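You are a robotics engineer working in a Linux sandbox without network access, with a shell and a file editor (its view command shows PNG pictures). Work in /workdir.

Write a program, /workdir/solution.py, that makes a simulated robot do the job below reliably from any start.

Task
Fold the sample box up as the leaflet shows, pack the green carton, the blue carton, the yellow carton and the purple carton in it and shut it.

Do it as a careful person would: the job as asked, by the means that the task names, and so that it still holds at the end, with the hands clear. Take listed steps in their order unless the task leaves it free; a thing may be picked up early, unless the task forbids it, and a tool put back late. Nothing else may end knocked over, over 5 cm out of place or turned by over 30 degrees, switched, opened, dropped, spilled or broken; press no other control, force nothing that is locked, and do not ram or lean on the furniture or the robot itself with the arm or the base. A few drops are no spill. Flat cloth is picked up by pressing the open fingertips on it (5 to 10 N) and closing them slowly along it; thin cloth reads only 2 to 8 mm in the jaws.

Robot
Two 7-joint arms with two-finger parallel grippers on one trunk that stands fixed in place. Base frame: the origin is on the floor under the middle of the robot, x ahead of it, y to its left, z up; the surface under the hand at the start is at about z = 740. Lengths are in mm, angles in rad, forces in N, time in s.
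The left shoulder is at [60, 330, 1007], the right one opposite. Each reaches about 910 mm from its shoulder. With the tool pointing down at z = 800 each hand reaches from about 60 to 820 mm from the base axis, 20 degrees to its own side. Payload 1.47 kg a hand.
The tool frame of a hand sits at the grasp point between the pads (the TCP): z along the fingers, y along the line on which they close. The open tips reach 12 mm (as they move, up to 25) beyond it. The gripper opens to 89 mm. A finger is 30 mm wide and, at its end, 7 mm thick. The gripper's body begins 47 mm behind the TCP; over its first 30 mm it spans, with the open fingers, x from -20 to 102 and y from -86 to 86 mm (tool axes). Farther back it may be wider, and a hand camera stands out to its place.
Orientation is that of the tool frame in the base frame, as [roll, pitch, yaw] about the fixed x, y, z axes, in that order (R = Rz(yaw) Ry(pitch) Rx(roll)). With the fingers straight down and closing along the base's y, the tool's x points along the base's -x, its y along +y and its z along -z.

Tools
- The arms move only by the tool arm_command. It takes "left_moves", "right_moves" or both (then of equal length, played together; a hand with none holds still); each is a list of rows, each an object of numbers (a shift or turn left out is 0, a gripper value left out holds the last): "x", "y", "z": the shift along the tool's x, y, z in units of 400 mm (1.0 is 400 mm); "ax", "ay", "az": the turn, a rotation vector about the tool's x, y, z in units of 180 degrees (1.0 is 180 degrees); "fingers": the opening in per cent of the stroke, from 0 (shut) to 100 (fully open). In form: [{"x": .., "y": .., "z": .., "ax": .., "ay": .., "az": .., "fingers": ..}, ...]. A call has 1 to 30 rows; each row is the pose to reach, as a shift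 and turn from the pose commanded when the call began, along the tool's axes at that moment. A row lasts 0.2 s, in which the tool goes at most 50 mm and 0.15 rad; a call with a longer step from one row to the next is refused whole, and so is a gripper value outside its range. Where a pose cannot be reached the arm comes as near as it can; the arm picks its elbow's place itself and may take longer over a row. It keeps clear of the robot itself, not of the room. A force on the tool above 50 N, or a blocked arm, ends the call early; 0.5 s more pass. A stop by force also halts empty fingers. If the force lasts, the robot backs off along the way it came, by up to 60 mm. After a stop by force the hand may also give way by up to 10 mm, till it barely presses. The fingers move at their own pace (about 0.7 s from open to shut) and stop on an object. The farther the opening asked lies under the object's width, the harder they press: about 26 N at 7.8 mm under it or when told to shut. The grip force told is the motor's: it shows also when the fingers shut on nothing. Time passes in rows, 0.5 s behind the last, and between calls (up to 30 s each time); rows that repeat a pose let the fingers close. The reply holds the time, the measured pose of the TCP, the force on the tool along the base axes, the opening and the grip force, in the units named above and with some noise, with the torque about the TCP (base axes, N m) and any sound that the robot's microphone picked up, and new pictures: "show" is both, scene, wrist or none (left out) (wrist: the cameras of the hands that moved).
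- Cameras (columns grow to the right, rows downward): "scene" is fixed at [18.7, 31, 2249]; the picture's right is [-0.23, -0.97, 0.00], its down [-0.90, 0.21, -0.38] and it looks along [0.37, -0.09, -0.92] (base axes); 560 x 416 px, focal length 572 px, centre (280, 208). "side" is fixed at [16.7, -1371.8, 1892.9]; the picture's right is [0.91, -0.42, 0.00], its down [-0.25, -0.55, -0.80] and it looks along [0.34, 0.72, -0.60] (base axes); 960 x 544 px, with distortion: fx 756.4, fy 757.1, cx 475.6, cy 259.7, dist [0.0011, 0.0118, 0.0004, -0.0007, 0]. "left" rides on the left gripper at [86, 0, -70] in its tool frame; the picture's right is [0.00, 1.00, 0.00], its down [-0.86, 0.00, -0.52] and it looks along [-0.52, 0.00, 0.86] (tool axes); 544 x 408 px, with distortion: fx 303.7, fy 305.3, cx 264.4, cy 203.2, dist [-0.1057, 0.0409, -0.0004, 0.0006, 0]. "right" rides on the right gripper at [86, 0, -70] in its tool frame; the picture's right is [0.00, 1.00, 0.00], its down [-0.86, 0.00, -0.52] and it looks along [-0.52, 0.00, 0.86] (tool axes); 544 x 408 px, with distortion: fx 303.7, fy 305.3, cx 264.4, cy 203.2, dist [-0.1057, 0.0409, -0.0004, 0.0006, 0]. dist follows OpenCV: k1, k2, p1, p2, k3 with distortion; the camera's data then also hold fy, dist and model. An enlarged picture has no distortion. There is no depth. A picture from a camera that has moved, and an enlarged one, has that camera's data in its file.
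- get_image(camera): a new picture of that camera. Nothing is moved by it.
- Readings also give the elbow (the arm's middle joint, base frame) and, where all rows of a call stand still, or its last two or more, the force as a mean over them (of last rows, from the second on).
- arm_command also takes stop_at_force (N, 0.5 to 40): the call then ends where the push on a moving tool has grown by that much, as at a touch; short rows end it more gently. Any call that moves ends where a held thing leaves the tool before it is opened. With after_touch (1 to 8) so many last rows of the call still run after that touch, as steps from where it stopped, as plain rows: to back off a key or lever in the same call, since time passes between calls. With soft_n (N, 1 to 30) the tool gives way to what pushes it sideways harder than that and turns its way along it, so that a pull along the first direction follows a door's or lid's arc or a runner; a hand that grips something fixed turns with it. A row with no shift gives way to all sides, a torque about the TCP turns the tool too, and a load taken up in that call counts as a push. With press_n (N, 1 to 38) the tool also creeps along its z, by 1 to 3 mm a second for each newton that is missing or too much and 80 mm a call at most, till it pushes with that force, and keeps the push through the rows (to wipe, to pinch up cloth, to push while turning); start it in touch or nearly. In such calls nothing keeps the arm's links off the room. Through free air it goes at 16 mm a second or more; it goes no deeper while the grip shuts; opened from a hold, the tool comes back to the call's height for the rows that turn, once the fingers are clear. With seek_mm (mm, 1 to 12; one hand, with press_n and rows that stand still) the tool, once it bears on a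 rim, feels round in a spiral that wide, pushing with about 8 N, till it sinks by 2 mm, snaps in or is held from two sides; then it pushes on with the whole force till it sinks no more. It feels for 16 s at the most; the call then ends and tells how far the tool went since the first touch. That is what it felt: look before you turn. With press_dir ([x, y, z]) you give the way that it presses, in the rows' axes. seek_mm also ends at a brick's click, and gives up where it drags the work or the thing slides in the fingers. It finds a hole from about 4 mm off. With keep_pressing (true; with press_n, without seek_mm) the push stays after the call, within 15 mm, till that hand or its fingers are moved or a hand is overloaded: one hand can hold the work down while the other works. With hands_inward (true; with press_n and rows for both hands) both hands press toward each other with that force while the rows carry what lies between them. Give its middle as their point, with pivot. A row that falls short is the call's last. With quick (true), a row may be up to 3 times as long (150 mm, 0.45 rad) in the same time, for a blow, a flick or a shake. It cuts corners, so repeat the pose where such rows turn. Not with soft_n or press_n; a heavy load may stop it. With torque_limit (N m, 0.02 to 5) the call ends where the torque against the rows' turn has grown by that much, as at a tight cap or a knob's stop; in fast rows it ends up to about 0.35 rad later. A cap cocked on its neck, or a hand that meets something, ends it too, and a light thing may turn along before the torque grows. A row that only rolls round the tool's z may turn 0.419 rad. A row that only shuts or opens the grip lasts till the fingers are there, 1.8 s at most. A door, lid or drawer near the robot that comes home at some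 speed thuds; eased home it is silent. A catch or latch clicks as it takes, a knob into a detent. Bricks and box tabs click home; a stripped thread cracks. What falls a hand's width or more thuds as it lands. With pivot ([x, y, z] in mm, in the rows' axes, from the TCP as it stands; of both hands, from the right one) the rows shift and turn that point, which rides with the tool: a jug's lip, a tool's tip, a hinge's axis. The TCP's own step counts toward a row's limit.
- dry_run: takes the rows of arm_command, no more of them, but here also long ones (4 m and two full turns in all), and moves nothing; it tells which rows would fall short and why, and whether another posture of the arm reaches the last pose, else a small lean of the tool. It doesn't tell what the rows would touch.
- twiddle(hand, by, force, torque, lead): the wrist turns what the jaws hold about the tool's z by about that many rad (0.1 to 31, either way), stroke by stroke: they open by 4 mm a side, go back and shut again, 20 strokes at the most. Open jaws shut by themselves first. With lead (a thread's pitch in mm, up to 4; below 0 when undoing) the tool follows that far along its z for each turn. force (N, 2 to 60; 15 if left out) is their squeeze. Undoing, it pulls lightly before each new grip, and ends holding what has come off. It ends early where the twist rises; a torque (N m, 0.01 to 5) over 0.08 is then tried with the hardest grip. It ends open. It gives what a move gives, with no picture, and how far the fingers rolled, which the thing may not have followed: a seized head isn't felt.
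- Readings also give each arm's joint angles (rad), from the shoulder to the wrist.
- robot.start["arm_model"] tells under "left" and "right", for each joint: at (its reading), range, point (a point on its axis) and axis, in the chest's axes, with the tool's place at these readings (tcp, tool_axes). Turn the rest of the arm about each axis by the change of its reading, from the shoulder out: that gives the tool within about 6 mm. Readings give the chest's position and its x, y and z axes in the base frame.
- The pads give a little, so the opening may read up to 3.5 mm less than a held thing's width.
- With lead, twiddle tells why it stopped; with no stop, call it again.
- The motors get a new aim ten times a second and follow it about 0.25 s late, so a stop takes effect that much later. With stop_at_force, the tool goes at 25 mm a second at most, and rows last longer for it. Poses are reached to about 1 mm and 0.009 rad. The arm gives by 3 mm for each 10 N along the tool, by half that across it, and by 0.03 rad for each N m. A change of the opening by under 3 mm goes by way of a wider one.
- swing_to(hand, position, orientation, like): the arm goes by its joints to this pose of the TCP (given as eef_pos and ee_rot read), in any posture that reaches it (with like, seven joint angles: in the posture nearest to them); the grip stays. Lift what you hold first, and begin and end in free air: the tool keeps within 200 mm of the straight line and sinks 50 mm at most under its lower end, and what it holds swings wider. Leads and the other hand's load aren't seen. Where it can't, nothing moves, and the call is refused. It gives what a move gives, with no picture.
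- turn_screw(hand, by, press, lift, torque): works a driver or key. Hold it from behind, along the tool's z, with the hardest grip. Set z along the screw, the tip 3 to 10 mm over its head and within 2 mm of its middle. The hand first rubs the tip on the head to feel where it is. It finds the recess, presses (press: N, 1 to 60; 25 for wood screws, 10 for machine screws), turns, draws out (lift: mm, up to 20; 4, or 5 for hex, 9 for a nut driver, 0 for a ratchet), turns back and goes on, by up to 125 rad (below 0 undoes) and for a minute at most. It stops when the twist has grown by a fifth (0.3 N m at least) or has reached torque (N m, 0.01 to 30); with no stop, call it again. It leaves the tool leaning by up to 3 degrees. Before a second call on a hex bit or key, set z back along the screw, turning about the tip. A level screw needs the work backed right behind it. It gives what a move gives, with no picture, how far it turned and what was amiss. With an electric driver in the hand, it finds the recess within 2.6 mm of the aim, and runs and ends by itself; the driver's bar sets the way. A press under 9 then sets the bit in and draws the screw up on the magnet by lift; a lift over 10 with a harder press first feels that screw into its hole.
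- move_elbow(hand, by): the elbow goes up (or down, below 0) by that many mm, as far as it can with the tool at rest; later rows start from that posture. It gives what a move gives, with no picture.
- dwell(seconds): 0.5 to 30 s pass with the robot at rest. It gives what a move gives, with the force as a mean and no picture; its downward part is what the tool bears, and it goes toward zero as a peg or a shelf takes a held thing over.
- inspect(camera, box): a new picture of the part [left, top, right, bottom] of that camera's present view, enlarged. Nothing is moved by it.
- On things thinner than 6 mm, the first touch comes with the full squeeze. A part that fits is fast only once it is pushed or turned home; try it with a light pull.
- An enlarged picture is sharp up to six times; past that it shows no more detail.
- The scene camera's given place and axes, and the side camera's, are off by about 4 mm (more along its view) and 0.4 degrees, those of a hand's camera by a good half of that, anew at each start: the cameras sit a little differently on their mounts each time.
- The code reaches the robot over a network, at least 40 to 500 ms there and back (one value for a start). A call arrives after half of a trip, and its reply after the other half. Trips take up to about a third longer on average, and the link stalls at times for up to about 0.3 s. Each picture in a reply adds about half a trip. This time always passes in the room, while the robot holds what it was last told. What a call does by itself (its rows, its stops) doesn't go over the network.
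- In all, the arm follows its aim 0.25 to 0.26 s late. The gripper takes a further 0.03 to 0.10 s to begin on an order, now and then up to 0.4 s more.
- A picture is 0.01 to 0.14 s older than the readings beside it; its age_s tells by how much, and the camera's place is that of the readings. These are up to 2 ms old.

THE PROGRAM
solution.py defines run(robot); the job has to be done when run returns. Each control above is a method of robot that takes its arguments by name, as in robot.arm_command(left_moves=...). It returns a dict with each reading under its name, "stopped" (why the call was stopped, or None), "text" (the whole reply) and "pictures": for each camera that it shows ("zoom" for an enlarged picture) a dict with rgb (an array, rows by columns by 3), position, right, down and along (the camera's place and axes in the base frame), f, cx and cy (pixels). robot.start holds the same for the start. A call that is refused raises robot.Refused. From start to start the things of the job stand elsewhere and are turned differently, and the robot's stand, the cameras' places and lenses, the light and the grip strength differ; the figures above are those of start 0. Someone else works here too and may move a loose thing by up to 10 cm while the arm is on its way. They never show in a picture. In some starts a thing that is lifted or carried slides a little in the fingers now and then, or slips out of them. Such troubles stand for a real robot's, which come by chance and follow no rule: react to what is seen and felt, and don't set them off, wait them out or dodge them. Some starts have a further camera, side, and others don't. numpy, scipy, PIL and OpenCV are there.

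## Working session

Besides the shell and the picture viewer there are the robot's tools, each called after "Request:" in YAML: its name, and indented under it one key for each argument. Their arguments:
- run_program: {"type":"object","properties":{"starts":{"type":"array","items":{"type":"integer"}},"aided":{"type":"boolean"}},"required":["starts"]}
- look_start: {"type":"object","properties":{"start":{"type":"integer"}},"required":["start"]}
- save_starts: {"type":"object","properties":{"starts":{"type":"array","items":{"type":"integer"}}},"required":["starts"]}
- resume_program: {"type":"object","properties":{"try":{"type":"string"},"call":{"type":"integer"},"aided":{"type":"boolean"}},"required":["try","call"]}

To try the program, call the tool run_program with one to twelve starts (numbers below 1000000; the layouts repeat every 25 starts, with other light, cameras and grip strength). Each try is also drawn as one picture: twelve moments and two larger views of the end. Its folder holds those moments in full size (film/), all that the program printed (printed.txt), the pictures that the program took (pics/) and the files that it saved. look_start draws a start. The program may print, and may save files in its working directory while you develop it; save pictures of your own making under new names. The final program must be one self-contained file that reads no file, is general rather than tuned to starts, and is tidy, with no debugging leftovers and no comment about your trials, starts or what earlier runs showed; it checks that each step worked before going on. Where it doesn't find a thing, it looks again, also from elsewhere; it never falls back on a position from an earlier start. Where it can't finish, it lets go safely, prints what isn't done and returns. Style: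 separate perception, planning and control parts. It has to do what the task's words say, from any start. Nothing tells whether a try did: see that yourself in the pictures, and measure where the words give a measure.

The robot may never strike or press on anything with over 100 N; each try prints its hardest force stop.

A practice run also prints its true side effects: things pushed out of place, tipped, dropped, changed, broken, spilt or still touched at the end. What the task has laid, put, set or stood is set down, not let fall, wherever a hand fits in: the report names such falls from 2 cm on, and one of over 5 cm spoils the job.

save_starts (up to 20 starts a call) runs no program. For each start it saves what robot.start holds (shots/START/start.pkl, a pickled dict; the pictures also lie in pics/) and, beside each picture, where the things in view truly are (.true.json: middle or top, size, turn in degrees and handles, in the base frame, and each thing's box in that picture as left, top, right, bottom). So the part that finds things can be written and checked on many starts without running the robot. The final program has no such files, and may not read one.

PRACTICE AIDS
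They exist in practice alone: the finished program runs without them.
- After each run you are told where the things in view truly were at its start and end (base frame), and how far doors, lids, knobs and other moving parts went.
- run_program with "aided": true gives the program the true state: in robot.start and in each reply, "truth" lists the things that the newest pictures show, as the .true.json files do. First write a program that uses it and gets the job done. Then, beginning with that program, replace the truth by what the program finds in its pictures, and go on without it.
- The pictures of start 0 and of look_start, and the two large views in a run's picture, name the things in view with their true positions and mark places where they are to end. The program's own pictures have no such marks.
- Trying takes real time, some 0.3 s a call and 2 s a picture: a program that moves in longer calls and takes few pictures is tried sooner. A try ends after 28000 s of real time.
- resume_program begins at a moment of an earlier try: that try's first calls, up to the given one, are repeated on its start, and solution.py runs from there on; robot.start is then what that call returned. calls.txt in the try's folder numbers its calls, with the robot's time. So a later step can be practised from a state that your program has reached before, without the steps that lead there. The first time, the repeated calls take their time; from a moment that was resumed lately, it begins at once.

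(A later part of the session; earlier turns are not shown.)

```bash
cd /workdir; ls; wc -l dev/p*.py dev/hooks.py solution.py
```

```text
__pycache__
dev
pics
runs
shots
solution.py
start0
   129 dev/p1_geometry.py
    70 dev/p2_model.py
   320 dev/p3_see.py
   168 dev/p4_plan.py
   506 dev/p5_control.py
   362 dev/p6_job.py
    97 dev/hooks.py
  1653 solution.py
  3305 total
```

```bash
cd /workdir; cat dev/p1_geometry.py dev/p2_model.py
```

```text
import contextlib
import itertools
import math
import re
from functools import partial

import cv2
import numpy as np
from scipy.optimize import least_squares
from scipy.spatial.transform import Rotation

# =============================================================================
# Geometry
# =============================================================================

TABLE_Z = 740.0
STROKE = 88.9
FINGER_WIDTH = 30.0
HANDS = ("left", "right")
SIGN = {"left": -1, "right": 1}
OTHER = {"left": "right", "right": "left"}
X, Y, Z = np.eye(3)


class Trouble(Exception):
    """A step did not work and could not be put right."""


class Setback(Trouble):
    """A step was cut short and may be begun again."""


def vec(*v):
    return np.array(v, float).ravel()


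def unit(v):
    v = np.asarray(v, float)
    return v / np.linalg.norm(v)


def sind(a):
    return math.sin(math.radians(a))


def cosd(a):
    return math.cos(math.radians(a))


def wrap(a, period=360.0):
    return (a + period / 2) % period - period / 2


def rot(axis, degrees):
    return Rotation.from_rotvec(unit(axis) * math.radians(degrees)).as_matrix()


def rot_z(degrees):
    c, s = cosd(degrees), sind(degrees)
    return np.array([[c, -s, 0], [s, c, 0], [0, 0, 1.0]])


def tool_axes(fingers, camera):
    """Tool orientation from the way the fingers point and the side the camera is on."""
    z = unit(fingers)
    x = unit(vec(camera) - z * (vec(camera) @ z))
    return np.column_stack([x, np.cross(z, x), z])


def leaning(way, degrees, camera):
    """Fingers down, the wrist leaning that way."""
    return tool_axes(-unit(way) * sind(degrees) - Z * cosd(degrees), camera)


def azimuth(v):
    return math.degrees(math.atan2(v[1], v[0]))


def cuboid(low, high):
    return np.array(list(itertools.product(*zip(low, high))), float)


def tip_reach(width):
    """How far the fingertips stand beyond the TCP at this opening."""
    return math.sqrt(55.0 ** 2 - (width / 2 - 9.0) ** 2) - 30.0


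class Pose:
    """A TCP pose in the base frame, with an opening in mm (None keeps the last)."""

    def __init__(self, p, R, width=None):
        self.p, self.R, self.width = vec(p), R, width

    def shifted(self, *d):
        return Pose(self.p + vec(*d), self.R, self.width)

    def at_least(self, height):
        """The same pose, raised if need be till the fingertips are this high over the table."""
        return self.shifted(0, 0, max(0.0, TABLE_Z + height + tip_reach(0) - self.p[2]))

    def opened(self, width):
        return Pose(self.p, self.R, width)


class Frame:
    """An upright frame on the table top."""

    def __init__(self, x, y, yaw):
        self.x, self.y, self.yaw = float(x), float(y), float(yaw)
        self.origin, self.R = vec(x, y, TABLE_Z), rot_z(yaw)

    def to_base(self, points):
        return np.asarray(points, float) @ self.R.T + self.origin

    def from_base(self, points):
        return (np.asarray(points, float) - self.origin) @ self.R

    def moved(self, dx, dy, turn):
        return Frame(self.x + dx, self.y + dy, self.yaw + turn)

    def tip(self, point, axes, width, pad=None, corner=None):
        """The pose that puts the middle between the fingertips at a point of this frame. With pad it
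        is the finger that lies in that direction, with corner the tip's corner in that direction."""
        p = vec(point) - axes[:, 2] * tip_reach(width)
        if pad is not None:
            p -= axes[:, 1] * np.sign(axes[:, 1] @ vec(pad)) * width / 2
        if corner is not None:
            p -= axes[:, 0] * np.sign(axes[:, 0] @ vec(corner)) * FINGER_WIDTH / 2
        return Pose(self.to_base(p), self.R @ axes, width)

# =============================================================================
# The box and the cartons
# =============================================================================
# Box frame: origin under the middle of the floor, X to the right, Y toward the lid, Z up.

CARD = 3.0
MIDDLE = vec(0, 47, 0)
CARTON = vec(40, 70, 21)


def both_halves(points):
    return points + [(-x, y) for x, y in points[::-1]]


def panel_table():
    """name: (parent, point on the hinge, way from the hinge to the free edge, outline when flat)"""
    panels = {
        "floor": (None, (0, 0, 0), (0, 1, 0), both_halves([(106.5, -59), (106.5, 59)])),
        "front": ("floor", (0, -59, 1.5), (0, -1, 0), both_halves([(108.1, -94), (108.1, -59)])),
        "top": ("front", (0, -94, 1.5), (0, -1, 0), both_halves([(103.6, -100.8), (103.6, -94)])),
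        "inner": ("top", (0, -100.8, 1.5), (0, -1, 0), both_halves([(100.7, -133.7), (103.4, -100.8)])),
        "back": ("floor", (0, 59, 1.5), (0, 1, 0), both_halves([(106.5, 59), (106.5, 94.1)])),
        "lid": ("back", (0, 94.1, 1.5), (0, 1, 0), both_halves([(103, 94.1), (103, 202.1)])),
        "flap": ("lid", (0, 202.1, 1.5), (0, 1, 0), both_halves([(97.5, 202.1), (85.3, 229.2)])),
    }
    for hand, s in SIGN.items():
        half = {
            "side": ("floor", (106.5, 0, 1.5), (1, 0, 0), [(106.5, -56), (141.6, -56), (141.6, 56), (106.5, 56)]),
            "back ear": (hand + " side", (0, 55.6, 1.5), (0, 1, 0),
                         [(110.2, 55.6), (139.6, 55.6), (139.6, 78.6), (129.5, 98.5), (110.2, 98.5)]),
            "front ear": (hand + " side", (0, -55.6, 1.5), (0, -1, 0),
                          [(110.2, -55.6), (139.6, -55.6), (139.6, -79.6), (129.5, -100), (110.2, -100)]),
            "tab": ("inner", (0, -133.7, 1.5), (0, -1, 0),
                    [(40.9, -133.6), (76.4, -133.6), (73.8, -136.7), (43.6, -136.7)]),
            "wing": ("lid", (102, 0, 1.5), (1, 0, 0),
                     [(102, 101), (107.2, 102), (111.3, 104.5), (118.2, 111.3), (123.7, 120), (129, 130.3),
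                      (129, 185.6), (102, 196.3)]),
        }
        for name, (parent, hinge, out, outline) in half.items():
            panels[f"{hand} {name}"] = (parent, vec(hinge) * (s, 1, 1), vec(out) * (s, 1, 1),
                                        [(s * x, y) for x, y in outline])
    return panels


PANELS = panel_table()


def slab(outline, height):
    return np.array([(x, y, z) for z in (0.0, height) for x, y in outline])


def box_solids(frame, folds):
    """The corners of every panel in the base frame, for these fold angles in degrees."""
    placed = {None: (frame.R, frame.origin)}
    solids = {}
    for name, (parent, hinge, out, outline) in PANELS.items():
        R, p = placed[parent]
        if folds.get(name):
            turn = rot(np.cross(out, (0, 0, 1)), folds[name])
            R, p = R @ turn, p + R @ (vec(hinge) - turn @ vec(hinge))
        placed[name] = R, p
        solids[name] = slab(outline, CARD) @ R.T + p
    return solids


def carton_solid(frame, size=CARTON):
    w, l, h = size / (2, 2, 1)
    return frame.to_base(slab([(-w, -l), (w, -l), (w, l), (-w, l)], h))
```

```bash
cd /workdir; cat dev/p3_see.py
```

```text
# =============================================================================
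# Perception
# =============================================================================
# Colours are log(R/G) and log(B/G), taken against the bench mat in the same picture.

CARD_TINT = vec(0.19, -0.32)
CARTON_TINTS = {"green": vec(-0.25, -0.6), "blue": vec(-0.31, 0.29),
                "yellow": vec(0.13, -0.65), "purple": vec(0.33, 0.4)}


def ramp(values, low, high):
    return np.clip((values - low) / (high - low), 0, 1).astype(np.float32)


def grid(xs, ys, z=TABLE_Z):
    x, y = np.meshgrid(xs, ys, indexing="ij")
    return np.stack([x, y, np.full(x.shape, z)], -1)


def sample(image, uv):
    uv = uv.astype(np.float32)
    return cv2.remap(image, uv[..., 0], uv[..., 1], cv2.INTER_LINEAR)


class View:
    """One undistorted picture, the place of its camera, and what its pixels look like.
    The solids in hidden are parts of the robot; what they cover is left out."""

    MARGIN = 24

    def __init__(self, camera, picture, mount, hidden):
        self.camera, self.mount = camera, mount
        self.position = vec(picture["position"])
        self.axes = np.column_stack([picture[k] for k in ("right", "down", "along")])
        self.focal = vec(picture["f"], picture.get("fy", picture["f"]))
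        self.centre = vec(picture["cx"], picture["cy"]) + self.MARGIN
        self.shape = tuple(n + 2 * self.MARGIN for n in picture["rgb"].shape[:2])
        logs = np.log(self._undistorted(picture) + 12)
        colour = np.dstack([logs[..., 0] - logs[..., 1], logs[..., 2] - logs[..., 1], logs.max(2)])
        colour -= self._mat_colour(colour)
        self.tint, self.light = colour[..., :2], colour[..., 2]
        ahead = [s for s in hidden if ((s - self.position) @ self.axes[:, 2]).min() > 10]
        free = 1 - cv2.dilate(self.silhouette(ahead), np.ones((11, 11), np.uint8))
        self.clear = ramp(self.light, -1.3, -1.0) * free
        self.warmth = (self.tint @ CARD_TINT / (CARD_TINT @ CARD_TINT)).astype(np.float32) * self.clear
        aside = self.tint @ unit((CARD_TINT[1], -CARD_TINT[0]))
        plain = ramp(np.abs(aside), 0.2, 0.12) * self.clear
        self.card = ramp(self.warmth, 0.45, 0.7) * plain
        self.mat = ramp(np.abs(self.warmth), 0.32, 0.2) * plain * ramp(self.light, 0.35, 0.25)
        unlike = np.maximum(np.linalg.norm(self.tint, axis=2) - 0.06, self.light - 0.1)
        self.thing = 4 * ramp(unlike, 0, 1) * ramp(self.light, -2.0, -1.6) * free

    def _undistorted(self, picture):
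        lenses = [np.array([[self.focal[0], 0, c[0]], [0, self.focal[1], c[1]], [0, 0, 1]])
                  for c in (self.centre - self.MARGIN, self.centre)]
        maps = cv2.initUndistortRectifyMap(lenses[0], vec(picture.get("dist", np.zeros(5))), None, lenses[1],
                                           self.shape[::-1], cv2.CV_32FC1)
        return cv2.remap(picture["rgb"].astype(np.float32), *maps, cv2.INTER_LINEAR)

    def _mat_colour(self, colour):
        """The commonest cool colour on the bench in front of the robot."""
        seen = sample(colour, self.pixels(grid(np.arange(400, 700, 6), np.arange(-360, 340, 6)))).reshape(-1, 3)
        for pixels in (seen, colour[::4, ::4].reshape(-1, 3)):
            cool = pixels[(pixels[:, 2] > 4.3) & (pixels[:, 1] - pixels[:, 0] > -0.05)]
            if len(cool) > 100:
                return np.median(cool, axis=0)
        return np.zeros(3, np.float32)

    def coloured(self, name):
        """How much each pixel looks like the print on this carton."""
        tint = CARTON_TINTS[name]
        along, aside = (self.tint @ v / (tint @ tint) for v in (tint, vec(tint[1], -tint[0])))
        slack = 0.16 if name == "yellow" else 0.35
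        return ramp(along, 0.55, 0.75) * ramp(np.abs(aside) / np.maximum(along, 0.1), slack + 0.1, slack) * self.clear

    def pixels(self, points, mount=None):
        """Where points of the base frame show. A mount is the camera's error: a shift and a turn."""
        mount = self.mount if mount is None else mount
        local = ((points - self.position) @ self.axes - mount[:3]) @ Rotation.from_rotvec(mount[3:]).as_matrix()
        return self.centre + self.focal * local[..., :2] / np.maximum(local[..., 2:], 1.0)

    def silhouette(self, solids):
        mask = np.zeros(self.shape, np.uint8)
        for solid in solids:
            hull = cv2.convexHull(np.clip(self.pixels(solid), -2000, 2000).astype(np.float32))
            cv2.fillConvexPoly(mask, np.round(hull * 16).astype(np.int32), 1, shift=4)
        return mask


class Contour:
    """Points on the silhouette of some solids, each matched to an edge against the mat."""

    def __init__(self, view, solids, shown, inside, reach):
        self.view, mask, first, found = view, view.silhouette(solids), 0, []
        for solid, used in zip(solids, shown):
            uv = view.pixels(solid)
            hull = cv2.convexHull(uv.astype(np.float32), returnPoints=False).ravel() if used else []
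            for i, j in zip(hull, np.roll(hull, -1)):
                way = uv[j] - uv[i]
                count = min(int(np.linalg.norm(way) / 4), 150)
                for t in (np.arange(count) + 0.5) / count if count else ():
                    found.append((first + i, first + j, t, *unit((way[1], -way[0]))))
            first += len(solid)
        found = np.array(found + [(0, 0, 0, 0, 0)])
        self.ends, self.share, self.normal = found[:, :2].astype(int), found[:, 2:3], found[:, 3:]
        self.edge = view.pixels(self.points(np.vstack(solids)))
        outside = self.edge[:, None] + self.normal[:, None] * vec(2.5, 5)[:, None]
        self._keep(~sample(mask, outside).any(1) & (sample(view.clear, outside) > 0.5).all(1))
        self.expected = len(self.edge)
        if self.expected:
            self._match(inside, reach)

    def _keep(self, kept):
        self.ends, self.share, self.normal, self.edge = (a[kept] for a in
                                                         (self.ends, self.share, self.normal, self.edge))

    def _match(self, inside, reach):
        offsets = np.arange(-reach - 4, reach + 4.1, 0.5)
        line = self.edge[:, None] + self.normal[:, None] * offsets[:, None]
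        profile, mat = sample(inside, line), sample(self.view.mat, line)
        level, mat = cv2.blur(profile, (3, 1)), cv2.blur(mat, (3, 1))
        steps = (np.minimum(level[:, :-12], 1) - level[:, 12:]) * (mat[:, 12:] > 0.6)
        sharpness = profile[:, 4:-8] - profile[:, 8:-4]
        best = np.argmax((steps > 0.55) * (sharpness + 1 - np.abs(offsets[6:-6]) / (2 * reach + 8)), axis=1)
        rows = np.arange(len(best))
        high, low = level[rows, best], level[rows, best + 12]
        window = profile[rows[:, None], best[:, None] + np.arange(2, 11)]
        filled = np.clip((window - low[:, None]) / np.maximum(high - low, 0.1)[:, None], -0.1, 1.1)
        self.edge = self.edge + self.normal * (offsets[best + 2] - 0.25 + 0.5 * filled.sum(1))[:, None]
        self._keep(steps[rows, best] > 0.55)

    def points(self, corners):
        return corners[self.ends[:, 0]] * (1 - self.share) + corners[self.ends[:, 1]] * self.share

    def misses(self, corners, mount=None):
        """How far, in pixels, each point lies outside its edge."""
        return ((self.view.pixels(self.points(corners), mount) - self.edge) * self.normal).sum(1)


class OutlineFit:
    """Fits shape(values), a list of solids, to the pictures; spreads say how far from 0 each value
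    is likely to be. mounts(values, view) may also vary the cameras. support counts the contour
    points that agree in the end, share is their part of all that should show."""

    def __init__(self, views, insides, shape, spreads, shown=None, reaches=(14, 6, 3), mounts=None):
        self.shape, self.spreads, self.mounts = shape, spreads, mounts
        self.values = np.zeros(len(spreads))
        for reach in reaches:
            solids = shape(self.values)
            for view in views if mounts else ():
                view.mount = mounts(self.values, view)
            self.contours = [Contour(view, solids, shown or [True] * len(solids), inside, reach)
                             for view, inside in zip(views, insides)]
            result = least_squares(self._cost, self.values, x_scale=spreads, max_nfev=12,
                                   args=(max(0.6, reach / 4),))
            self.values = result.x
        self.doubt = np.sqrt(np.diag(np.linalg.inv(result.jac.T @ result.jac)))
        self.support = int((np.abs(self._misses(self.values)) < 1.5).sum())
        self.share = self.support / max(1, sum(c.expected for c in self.contours))

    def _misses(self, values):
        corners = np.vstack(self.shape(values))
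        return np.concatenate([c.misses(corners, self.mounts and self.mounts(values, c.view))
                               for c in self.contours])

    def _cost(self, values, scale):
        m = self._misses(values)
        return np.r_[np.sign(m) * scale * np.sqrt(np.log1p((m / scale) ** 2)), values / self.spreads]


class Plan:
    """A map of a part of the bench, seen from above."""

    def __init__(self, low, high, cell, z=TABLE_Z):
        self.xs, self.ys = (np.arange(a, b, cell) for a, b in zip(low, high))
        self.cell, self.points = cell, grid(self.xs, self.ys, z)

    def gather(self, views, images):
        """What the images show at each cell, as a mean over the views that see it."""
        places = [view.pixels(self.points) for view in views]
        clear = np.array([sample(view.clear, uv) for view, uv in zip(views, places)]) > 0.9
        total = (np.array([sample(image, uv) for image, uv in zip(images, places)]) * clear).sum(0)
        return (total / np.maximum(clear.sum(0), 1)).astype(np.float32)

    def cells(self, points):
        """Column and row of the cell under each point."""
        return (np.asarray(points)[..., 1::-1] - (self.ys[0], self.xs[0])) / self.cell

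    def footprint(self, solids):
        mask = np.zeros(self.points.shape[:2], np.uint8)
        for solid in solids:
            cv2.fillConvexPoly(mask, cv2.convexHull(np.round(16 * self.cells(solid)).astype(np.int32)), 1, shift=4)
        return mask

    def grown(self, mask, margin):
        size = 2 * round(margin / self.cell) + 1
        return cv2.dilate(mask, cv2.getStructuringElement(cv2.MORPH_ELLIPSE, (size, size)))

    def search(self, evidence, solids_at, yaws):
        """The frame at which the footprint of solids_at(frame) covers most evidence, and its mean."""
        half = math.ceil(np.linalg.norm(np.vstack(solids_at(Frame(0, 0, 0)))[:, :2], axis=1).max() / self.cell)
        around = Plan([-half * self.cell] * 2, [(half + 0.5) * self.cell] * 2, self.cell)
        padded = cv2.copyMakeBorder(evidence, half, half, half, half, cv2.BORDER_CONSTANT)
        best = (-np.inf, None)
        for yaw in yaws:
            stamp = around.footprint(solids_at(Frame(0, 0, yaw))).astype(np.float32)
            _, score, _, (j, i) = cv2.minMaxLoc(cv2.matchTemplate(padded, stamp / stamp.sum(), cv2.TM_CCORR))
            if score > best[0]:
                best = score, Frame(self.xs[i], self.ys[j], yaw)
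        return best[::-1]


class Bench:
    """The mat, bounded by its light border; where it is bare, and where the leaflet stands."""

    def __init__(self, views):
        self.plan = plan = Plan((160, -700), (1000, 700), 2.0)
        looks = np.dstack([plan.gather(views, [getattr(view, k) for view in views]) for k in ("light", "warmth")])
        self.front = self._border(plan.xs, looks[:, np.abs(plan.ys) < 320], plan.xs < 520, 1)
        across = looks[(plan.xs > self.front + 30) & (plan.xs < self.front + 380)].transpose(1, 0, 2)
        self.left = self._border(plan.ys, across, plan.ys > 200, -1)
        self.right = self._border(plan.ys, across, plan.ys < -200, 1)
        self.mat = cv2.blur(plan.gather(views, [view.mat for view in views]), (3, 3)) > 0.4
        self.account_for([])

    def account_for(self, solids):
        """What isn't mat or one of these loose things is taken to stand there for good."""
        x, y = self.plan.points[..., 0], self.plan.points[..., 1]
        inset = np.minimum.reduce([x - self.front, y - self.right, self.left - y])
        taken = (inset > 16) & ~self.mat & (self.plan.grown(self.plan.footprint(solids), 14) == 0)
        taken = cv2.morphologyEx(taken.astype(np.uint8), cv2.MORPH_CLOSE, np.ones((3, 3), np.uint8))
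        self.bare = (inset > 6) & (cv2.morphologyEx(taken, cv2.MORPH_OPEN, np.ones((4, 4), np.uint8)) == 0)
        self.tall = cv2.morphologyEx(taken, cv2.MORPH_OPEN, np.ones((25, 55), np.uint8))
        self.back = x[(self.tall > 0) & (np.abs(y) < 200) & (x > self.front + 250)].min(initial=x.max())

    @staticmethod
    def _border(places, looks, allowed, inward):
        light, warmth = np.median(looks, axis=1).T
        ridge = np.convolve(light, np.ones(3) / 3, "same") - np.maximum(np.roll(light, 6), np.roll(light, -6))
        ridge[~allowed | (np.abs(np.roll(warmth, -7 * inward)) > 0.13) | (light == 0)] = 0
        if ridge.max() < 0.04:
            raise Setback("the edge of the bench was not found")
        near = (np.abs(places - places[ridge.argmax()]) < 7) * np.maximum(ridge, 0)
        return float(places @ near / near.sum()) - 6 * inward

    def is_tall(self, points):
        return bool(sample(self.tall, self.plan.cells(points)[None]).any())


class BoxSighting:
    """The box's frame and folds as fitted to some pictures. loose gives the folds that may differ,
    and by about how much; parts names the panels to go by."""

    def __init__(self, views, frame, folds, loose, parts=PANELS):
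        def state(v):
            return frame.moved(*v[:3]), {**folds, **{n: folds.get(n, 0) + d for n, d in zip(loose, v[3:])}}

        self.fit = OutlineFit(views, [view.warmth for view in views], lambda v: list(box_solids(*state(v)).values()),
                              vec(15, 15, 5, *loose.values()), [n in parts for n in PANELS])
        self.frame, self.folds = state(self.fit.values)
        solids = [s for n, s in box_solids(self.frame, self.folds).items() if n in parts]
        masks = [view.silhouette(solids) > 0 for view in views]
        card, mat = (sum(getattr(view, k)[mask].sum() for view, mask in zip(views, masks)) for k in ("card", "mat"))
        self.stray = mat / (card + mat + 1)
        self.sure = self.fit.support > 30 and self.fit.share > 0.45 and self.fit.doubt[:2].max() < 1.5


def search_box(views, folds, yaws):
    plan = Plan((200, -520), (880, 520), 4.0)
    evidence = plan.gather(views, [view.card - view.mat for view in views])
    frame, score = plan.search(evidence, lambda f: list(box_solids(f, folds).values()), yaws)
    return frame if score > 0.4 else None


def likeliest_folds(views, frame, options):
    """Of several states of the box, the one whose silhouette covers most card and least mat.
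    Of states that the pictures can't tell apart, the earliest is taken."""
    solids = [box_solids(frame, folds).values() for folds in options]
    scores = np.array([sum((view.card - view.mat)[view.silhouette(s) > 0].sum() for view in views) for s in solids])
    return options[int(np.argmax(scores > scores.max() - 25))]


def calibrate_cameras(views, frame):
    """Each hand camera's mounting error, from pictures of the flat blank taken from several sides."""
    fit = OutlineFit(views, [view.warmth for view in views], lambda v: list(box_solids(frame.moved(*v[:3]), {}).values()),
                     vec(10, 10, 3, *[2, 2, 3, 0.005, 0.005, 0.005] * 2), reaches=(10, 4, 3),
                     mounts=lambda v, view: v[3:9] if view.camera == "left" else v[9:])
    return {"left": fit.values[3:9], "right": fit.values[9:]} if fit.share > 0.6 else None


def fit_carton(views, frame):
    """The frame of a carton that lies near this one, or None if its outline isn't there."""
    fit = OutlineFit(views, [view.thing for view in views], lambda v: [carton_solid(frame.moved(*v))],
                     vec(5, 5, 8), reaches=(10, 4, 2))
    return frame.moved(*fit.values) if fit.share > 0.5 and fit.doubt[:2].max() < 1.5 else None


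def find_carton(views, name, bench):
    """The frame of a carton, its Y along the long side, or None."""
    plan = Plan((bench.front - 20, bench.right - 70), (bench.front + 540, bench.left + 20), 3.0, TABLE_Z + 14)
    colours = [view.coloured(name) for view in views]
    _, amount, _, (j, i) = cv2.minMaxLoc(cv2.GaussianBlur(plan.gather(views, colours), (0, 0), 7))
    if amount < 0.04:
        return None
    near = vec(plan.xs[i], plan.ys[j])
    plan = Plan(near - 75, near + 75, 1.5, TABLE_Z + 12)
    evidence = [np.maximum(own, np.minimum(view.thing, 1) * (1 - view.card)) - view.mat - 0.5 * view.card * (1 - own)
                - 2 * sum(view.coloured(other) for other in CARTON_TINTS if other != name)
                for view, own in zip(views, colours)]
    frame, score = plan.search(plan.gather(views, evidence), lambda f: [carton_solid(f)], range(0, 180, 4))
    return (fit_carton(views, frame) or frame) if score > 0.4 else None


def carton_shows(view, name, frame):
    """Whether this carton's print, and little card or mat, shows where the carton should be."""
    mask = view.silhouette([carton_solid(frame)[4:]]) > 0
    seen = view.clear[mask].sum() + 1
    own = view.coloured(name)
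    return own[mask].sum() / seen > 0.08 and ((view.card * (1 - own))[mask].sum() + view.mat[mask].sum()) / seen < 0.5
```

```bash
cd /workdir; cat dev/p4_plan.py
```

```text
# =============================================================================
# Planning
# =============================================================================

SHOULDERS = {hand: vec(60, -330 * s, 1007) for hand, s in SIGN.items()}
CAMERA = vec(86, 0, -70)
WRIST = 247.0
ROBOT_PLATE_X = 165.0
BLANK_RADIUS = 222.0
SLOTS = {"green": (-47, 27), "blue": (-47, -19), "yellow": (47, 27), "purple": (47, -19)}
FLAT_EDGES = [((-141.6, 30), (141.6, 30)), ((0, -133.7), (0, 229.2)), ((-141.6, -35), (141.6, -35)),
              ((-129, 158), (129, 158)), ((-59, -136.7), (-59, 229.2)), ((59, -136.7), (59, 229.2))]
WALL_EDGES = [((-108, 10), (108, 10))]


def wrist_offset(hand, pose):
    return pose.p - WRIST * pose.R[:, 2] - SHOULDERS[hand]


def heading(hand, pose):
    """How far the camera is turned from pointing away from the shoulder; the wrist ends near 175."""
    return wrap(azimuth(pose.R[:, 0]) - azimuth(wrist_offset(hand, pose)))


def reaches(hand, pose):
    return np.linalg.norm(wrist_offset(hand, pose)) < 703 and abs(heading(hand, pose)) < 150


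def gaze(target, distance, tilt, roll=0.0, turn=0.0, width=STROKE):
    """A pose that looks at a point, the fingers tilted forward, rolled to the left and turned."""
    axes = rot_z(turn) @ rot(X, roll) @ leaning(-X, tilt, X)
    return Pose(vec(target) - axes @ (distance * vec(-sind(22), 0, cosd(22)) + CAMERA), axes, width)


def rest_pose(hand):
    return Pose((520, -330 * SIGN[hand], TABLE_Z + 200), leaning(X, 0, X), STROKE)


def work_frame(bench):
    """Where the box is folded: lid away from the robot, the front edge just over the bench's."""
    return Frame(bench.front + np.interp(bench.front, (250, 400), (121, 85)), -20, -90)


def centred(middle, yaw):
    return Frame(*(middle[:2] - (rot_z(yaw) @ MIDDLE)[:2]), yaw)


def frames_between(stops):
    frames = [stops[0]]
    for a, b in zip(stops, stops[1:]):
        start, end, turn = a.to_base(MIDDLE), b.to_base(MIDDLE), wrap(b.yaw - a.yaw)
        count = math.ceil(max(np.linalg.norm(end - start) / 20, abs(turn) / 5, 1))
        frames += [centred(start + (end - start) * k / count, a.yaw + turn * k / count) for k in range(1, count + 1)]
    return frames


class Drag:
    """One slide of the box, squeezed between a pad of each hand at two opposite edges."""

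    SLANT = 55

    def __init__(self, frame, goal, pivot, edges):
        ends = sorted((vec(*end, 0) for end in edges), key=lambda end: frame.to_base(end)[1])
        way = unit(ends[1] - ends[0])
        self.grips = {"right": (ends[0], -way), "left": (ends[1], way)}
        self.camera = np.cross(way, Z)
        self.slant = wrap(azimuth(frame.R @ way) - 90)
        turn = wrap(goal.yaw - frame.yaw)
        part = np.clip(turn, min(0, -self.SLANT - self.slant), max(0, self.SLANT - self.slant))
        self.left_to_turn = abs(turn - part)
        stops = [centred(pivot, frame.yaw), centred(pivot, frame.yaw + part)] if abs(turn) > 12 else []
        self.frames = frames_between([frame, *stops] + [goal] * (not self.left_to_turn))

    def pose(self, hand, frame, gap, height):
        end, out = self.grips[hand]
        return frame.tip(end + out * gap + Z * height, leaning(out, 6, self.camera), 40, out)

    def feasible(self):
        return abs(self.slant) < self.SLANT + 5 and all(
            reaches(hand, self.pose(hand, frame, 12, 0)) for hand in HANDS for frame in self.frames)

    def swept(self, folds):
        solids = [solid for frame in self.frames for solid in box_solids(frame, folds).values()]
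        for frame, gap in [(frame, 0) for frame in self.frames] + [(self.frames[0], 12), (self.frames[-1], 12)]:
            solids += [frame.to_base(end + out * (gap + 6) + cuboid((-16, -16, 0), (16, 16, 0)))
                       for end, out in self.grips.values()]
        return solids


def plan_drags(frame, goal, bench, edges):
    """The slides that bring the box to the goal; it is turned where it clears plate and leaflet."""
    pivot = vec(min(max(bench.front + 150, ROBOT_PLATE_X + BLANK_RADIUS), bench.back - BLANK_RADIUS), goal.y)
    drags = []
    while not drags or drags[-1].left_to_turn:
        options = [drag for drag in (Drag(frame, goal, pivot, e) for e in edges) if drag.feasible()]
        if not options or len(drags) > 4:
            raise Trouble("the box lies where the hands can't slide it")
        drags.append(min(options, key=lambda drag: round(drag.left_to_turn, 3)))
        frame = drags[-1].frames[-1]
    return drags


def working_zone(bench, goal, swept):
    """The part of the bench that the box and the fingers pass over."""
    room = [goal.to_base(cuboid((-203, -115, 0), (203, 115, 0))), goal.to_base(cuboid((-165, -160, 0), (165, 250, 0)))]
    return bench.plan.grown(bench.plan.footprint(swept + room), 8)


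class Grip:
    """A way to hold a carton from above: by its ends or its sides, the wrist leaning to gain reach."""

    def __init__(self, hand, turn, lean):
        camera = rot_z(turn) @ X
        self.hand, self.axes = hand, leaning(camera, lean, camera)
        self.span = CARTON[1] if turn % 180 == 0 else CARTON[0]

    def pose(self, carton, height, gap):
        return carton.tip((0, 0, 7 + height), self.axes, self.span).opened(self.span + gap)

    def fits(self, carton, obstacles, bench):
        pose = self.pose(carton, 0, 0)
        tips = [pose.p + pose.R @ (x, s * (self.span / 2 + y), 12) for x in (-15, 0, 15) for y in (6, 20) for s in (-1, 1)]
        hulls = [cv2.convexHull(solid[:, :2].astype(np.float32)) for solid in obstacles]
        body = [pose.p + pose.R @ (x, y, 0) for x, y in ((55, -20), (55, 20), (-15, -50), (-15, 50), (20, -50), (20, 50))]
        return (reaches(self.hand, self.pose(carton, 60, 0)) and not bench.is_tall(body + tips)
                and all(cv2.pointPolygonTest(hull, (p[0], p[1]), True) < -3 for hull in hulls for p in tips))


def carton_grips(carton, obstacles, bench, turns=(0, 180, 90, 270)):
    """The grips that fit a carton as it lies, best first."""
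    hands = HANDS if carton.y > -20 else HANDS[::-1]
    grips = [Grip(hand, turn, lean) for hand in hands for lean in (0, -6, 6, -12, 12) for turn in turns]
    return [grip for grip in grips if grip.fits(carton, obstacles, bench)]


def slot_frame(box, name, grip=None):
    """Where a carton goes in the box, turned so that the hand's camera faces the lid."""
    frame = Frame(*box.to_base((*SLOTS[name], 0))[:2], box.yaw + 90)
    return frame.moved(0, 0, 180) if grip and grip.axes[0, 0] < 0 else frame


def plan_parking(carton, others, obstacles, bench, zone):
    """A grip and the nearest free place outside the zone from which the carton can be packed."""
    plan = bench.plan
    free = (bench.bare & (zone == 0) & (plan.grown(plan.footprint(others), 32) == 0)).astype(np.uint8)
    places = []
    for yaw, room in ((0, (56, 86)), (90, (86, 56))):
        fitting = cv2.erode(free, np.ones([int(n / plan.cell) for n in room], np.uint8), borderValue=0)
        places += [Frame(x, y, yaw) for x, y, _ in plan.points[::5, ::5][fitting[::5, ::5] > 0]]
    places.sort(key=lambda place: math.hypot(place.x - carton.x, place.y - carton.y))
    grips = carton_grips(carton, others + obstacles, bench)
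    for place in places if grips else ():
        for grip, frame in itertools.product(grips, (place, place.moved(0, 0, 180))):
            if grip.fits(frame, others + obstacles, bench) and any(
                    Grip(hand, turn, 0).fits(place, others, bench) for hand in HANDS for turn in (0, 180)):
                return grip, frame
    raise Trouble("there is no way to put a carton aside")


def lid_point(along, under, opening):
    """Y and Z of a point that far from the lid's hinge and under it, the lid open by that angle."""
    return vec(59 - along * cosd(opening) - under * sind(opening), 36.6 + along * sind(opening) - under * cosd(opening))


def lid_edge(folds):
    """Y and Z of the lid's free edge."""
    return Frame(0, 0, 0).from_base(box_solids(Frame(0, 0, 0), folds)["lid"][1])[1:]
```

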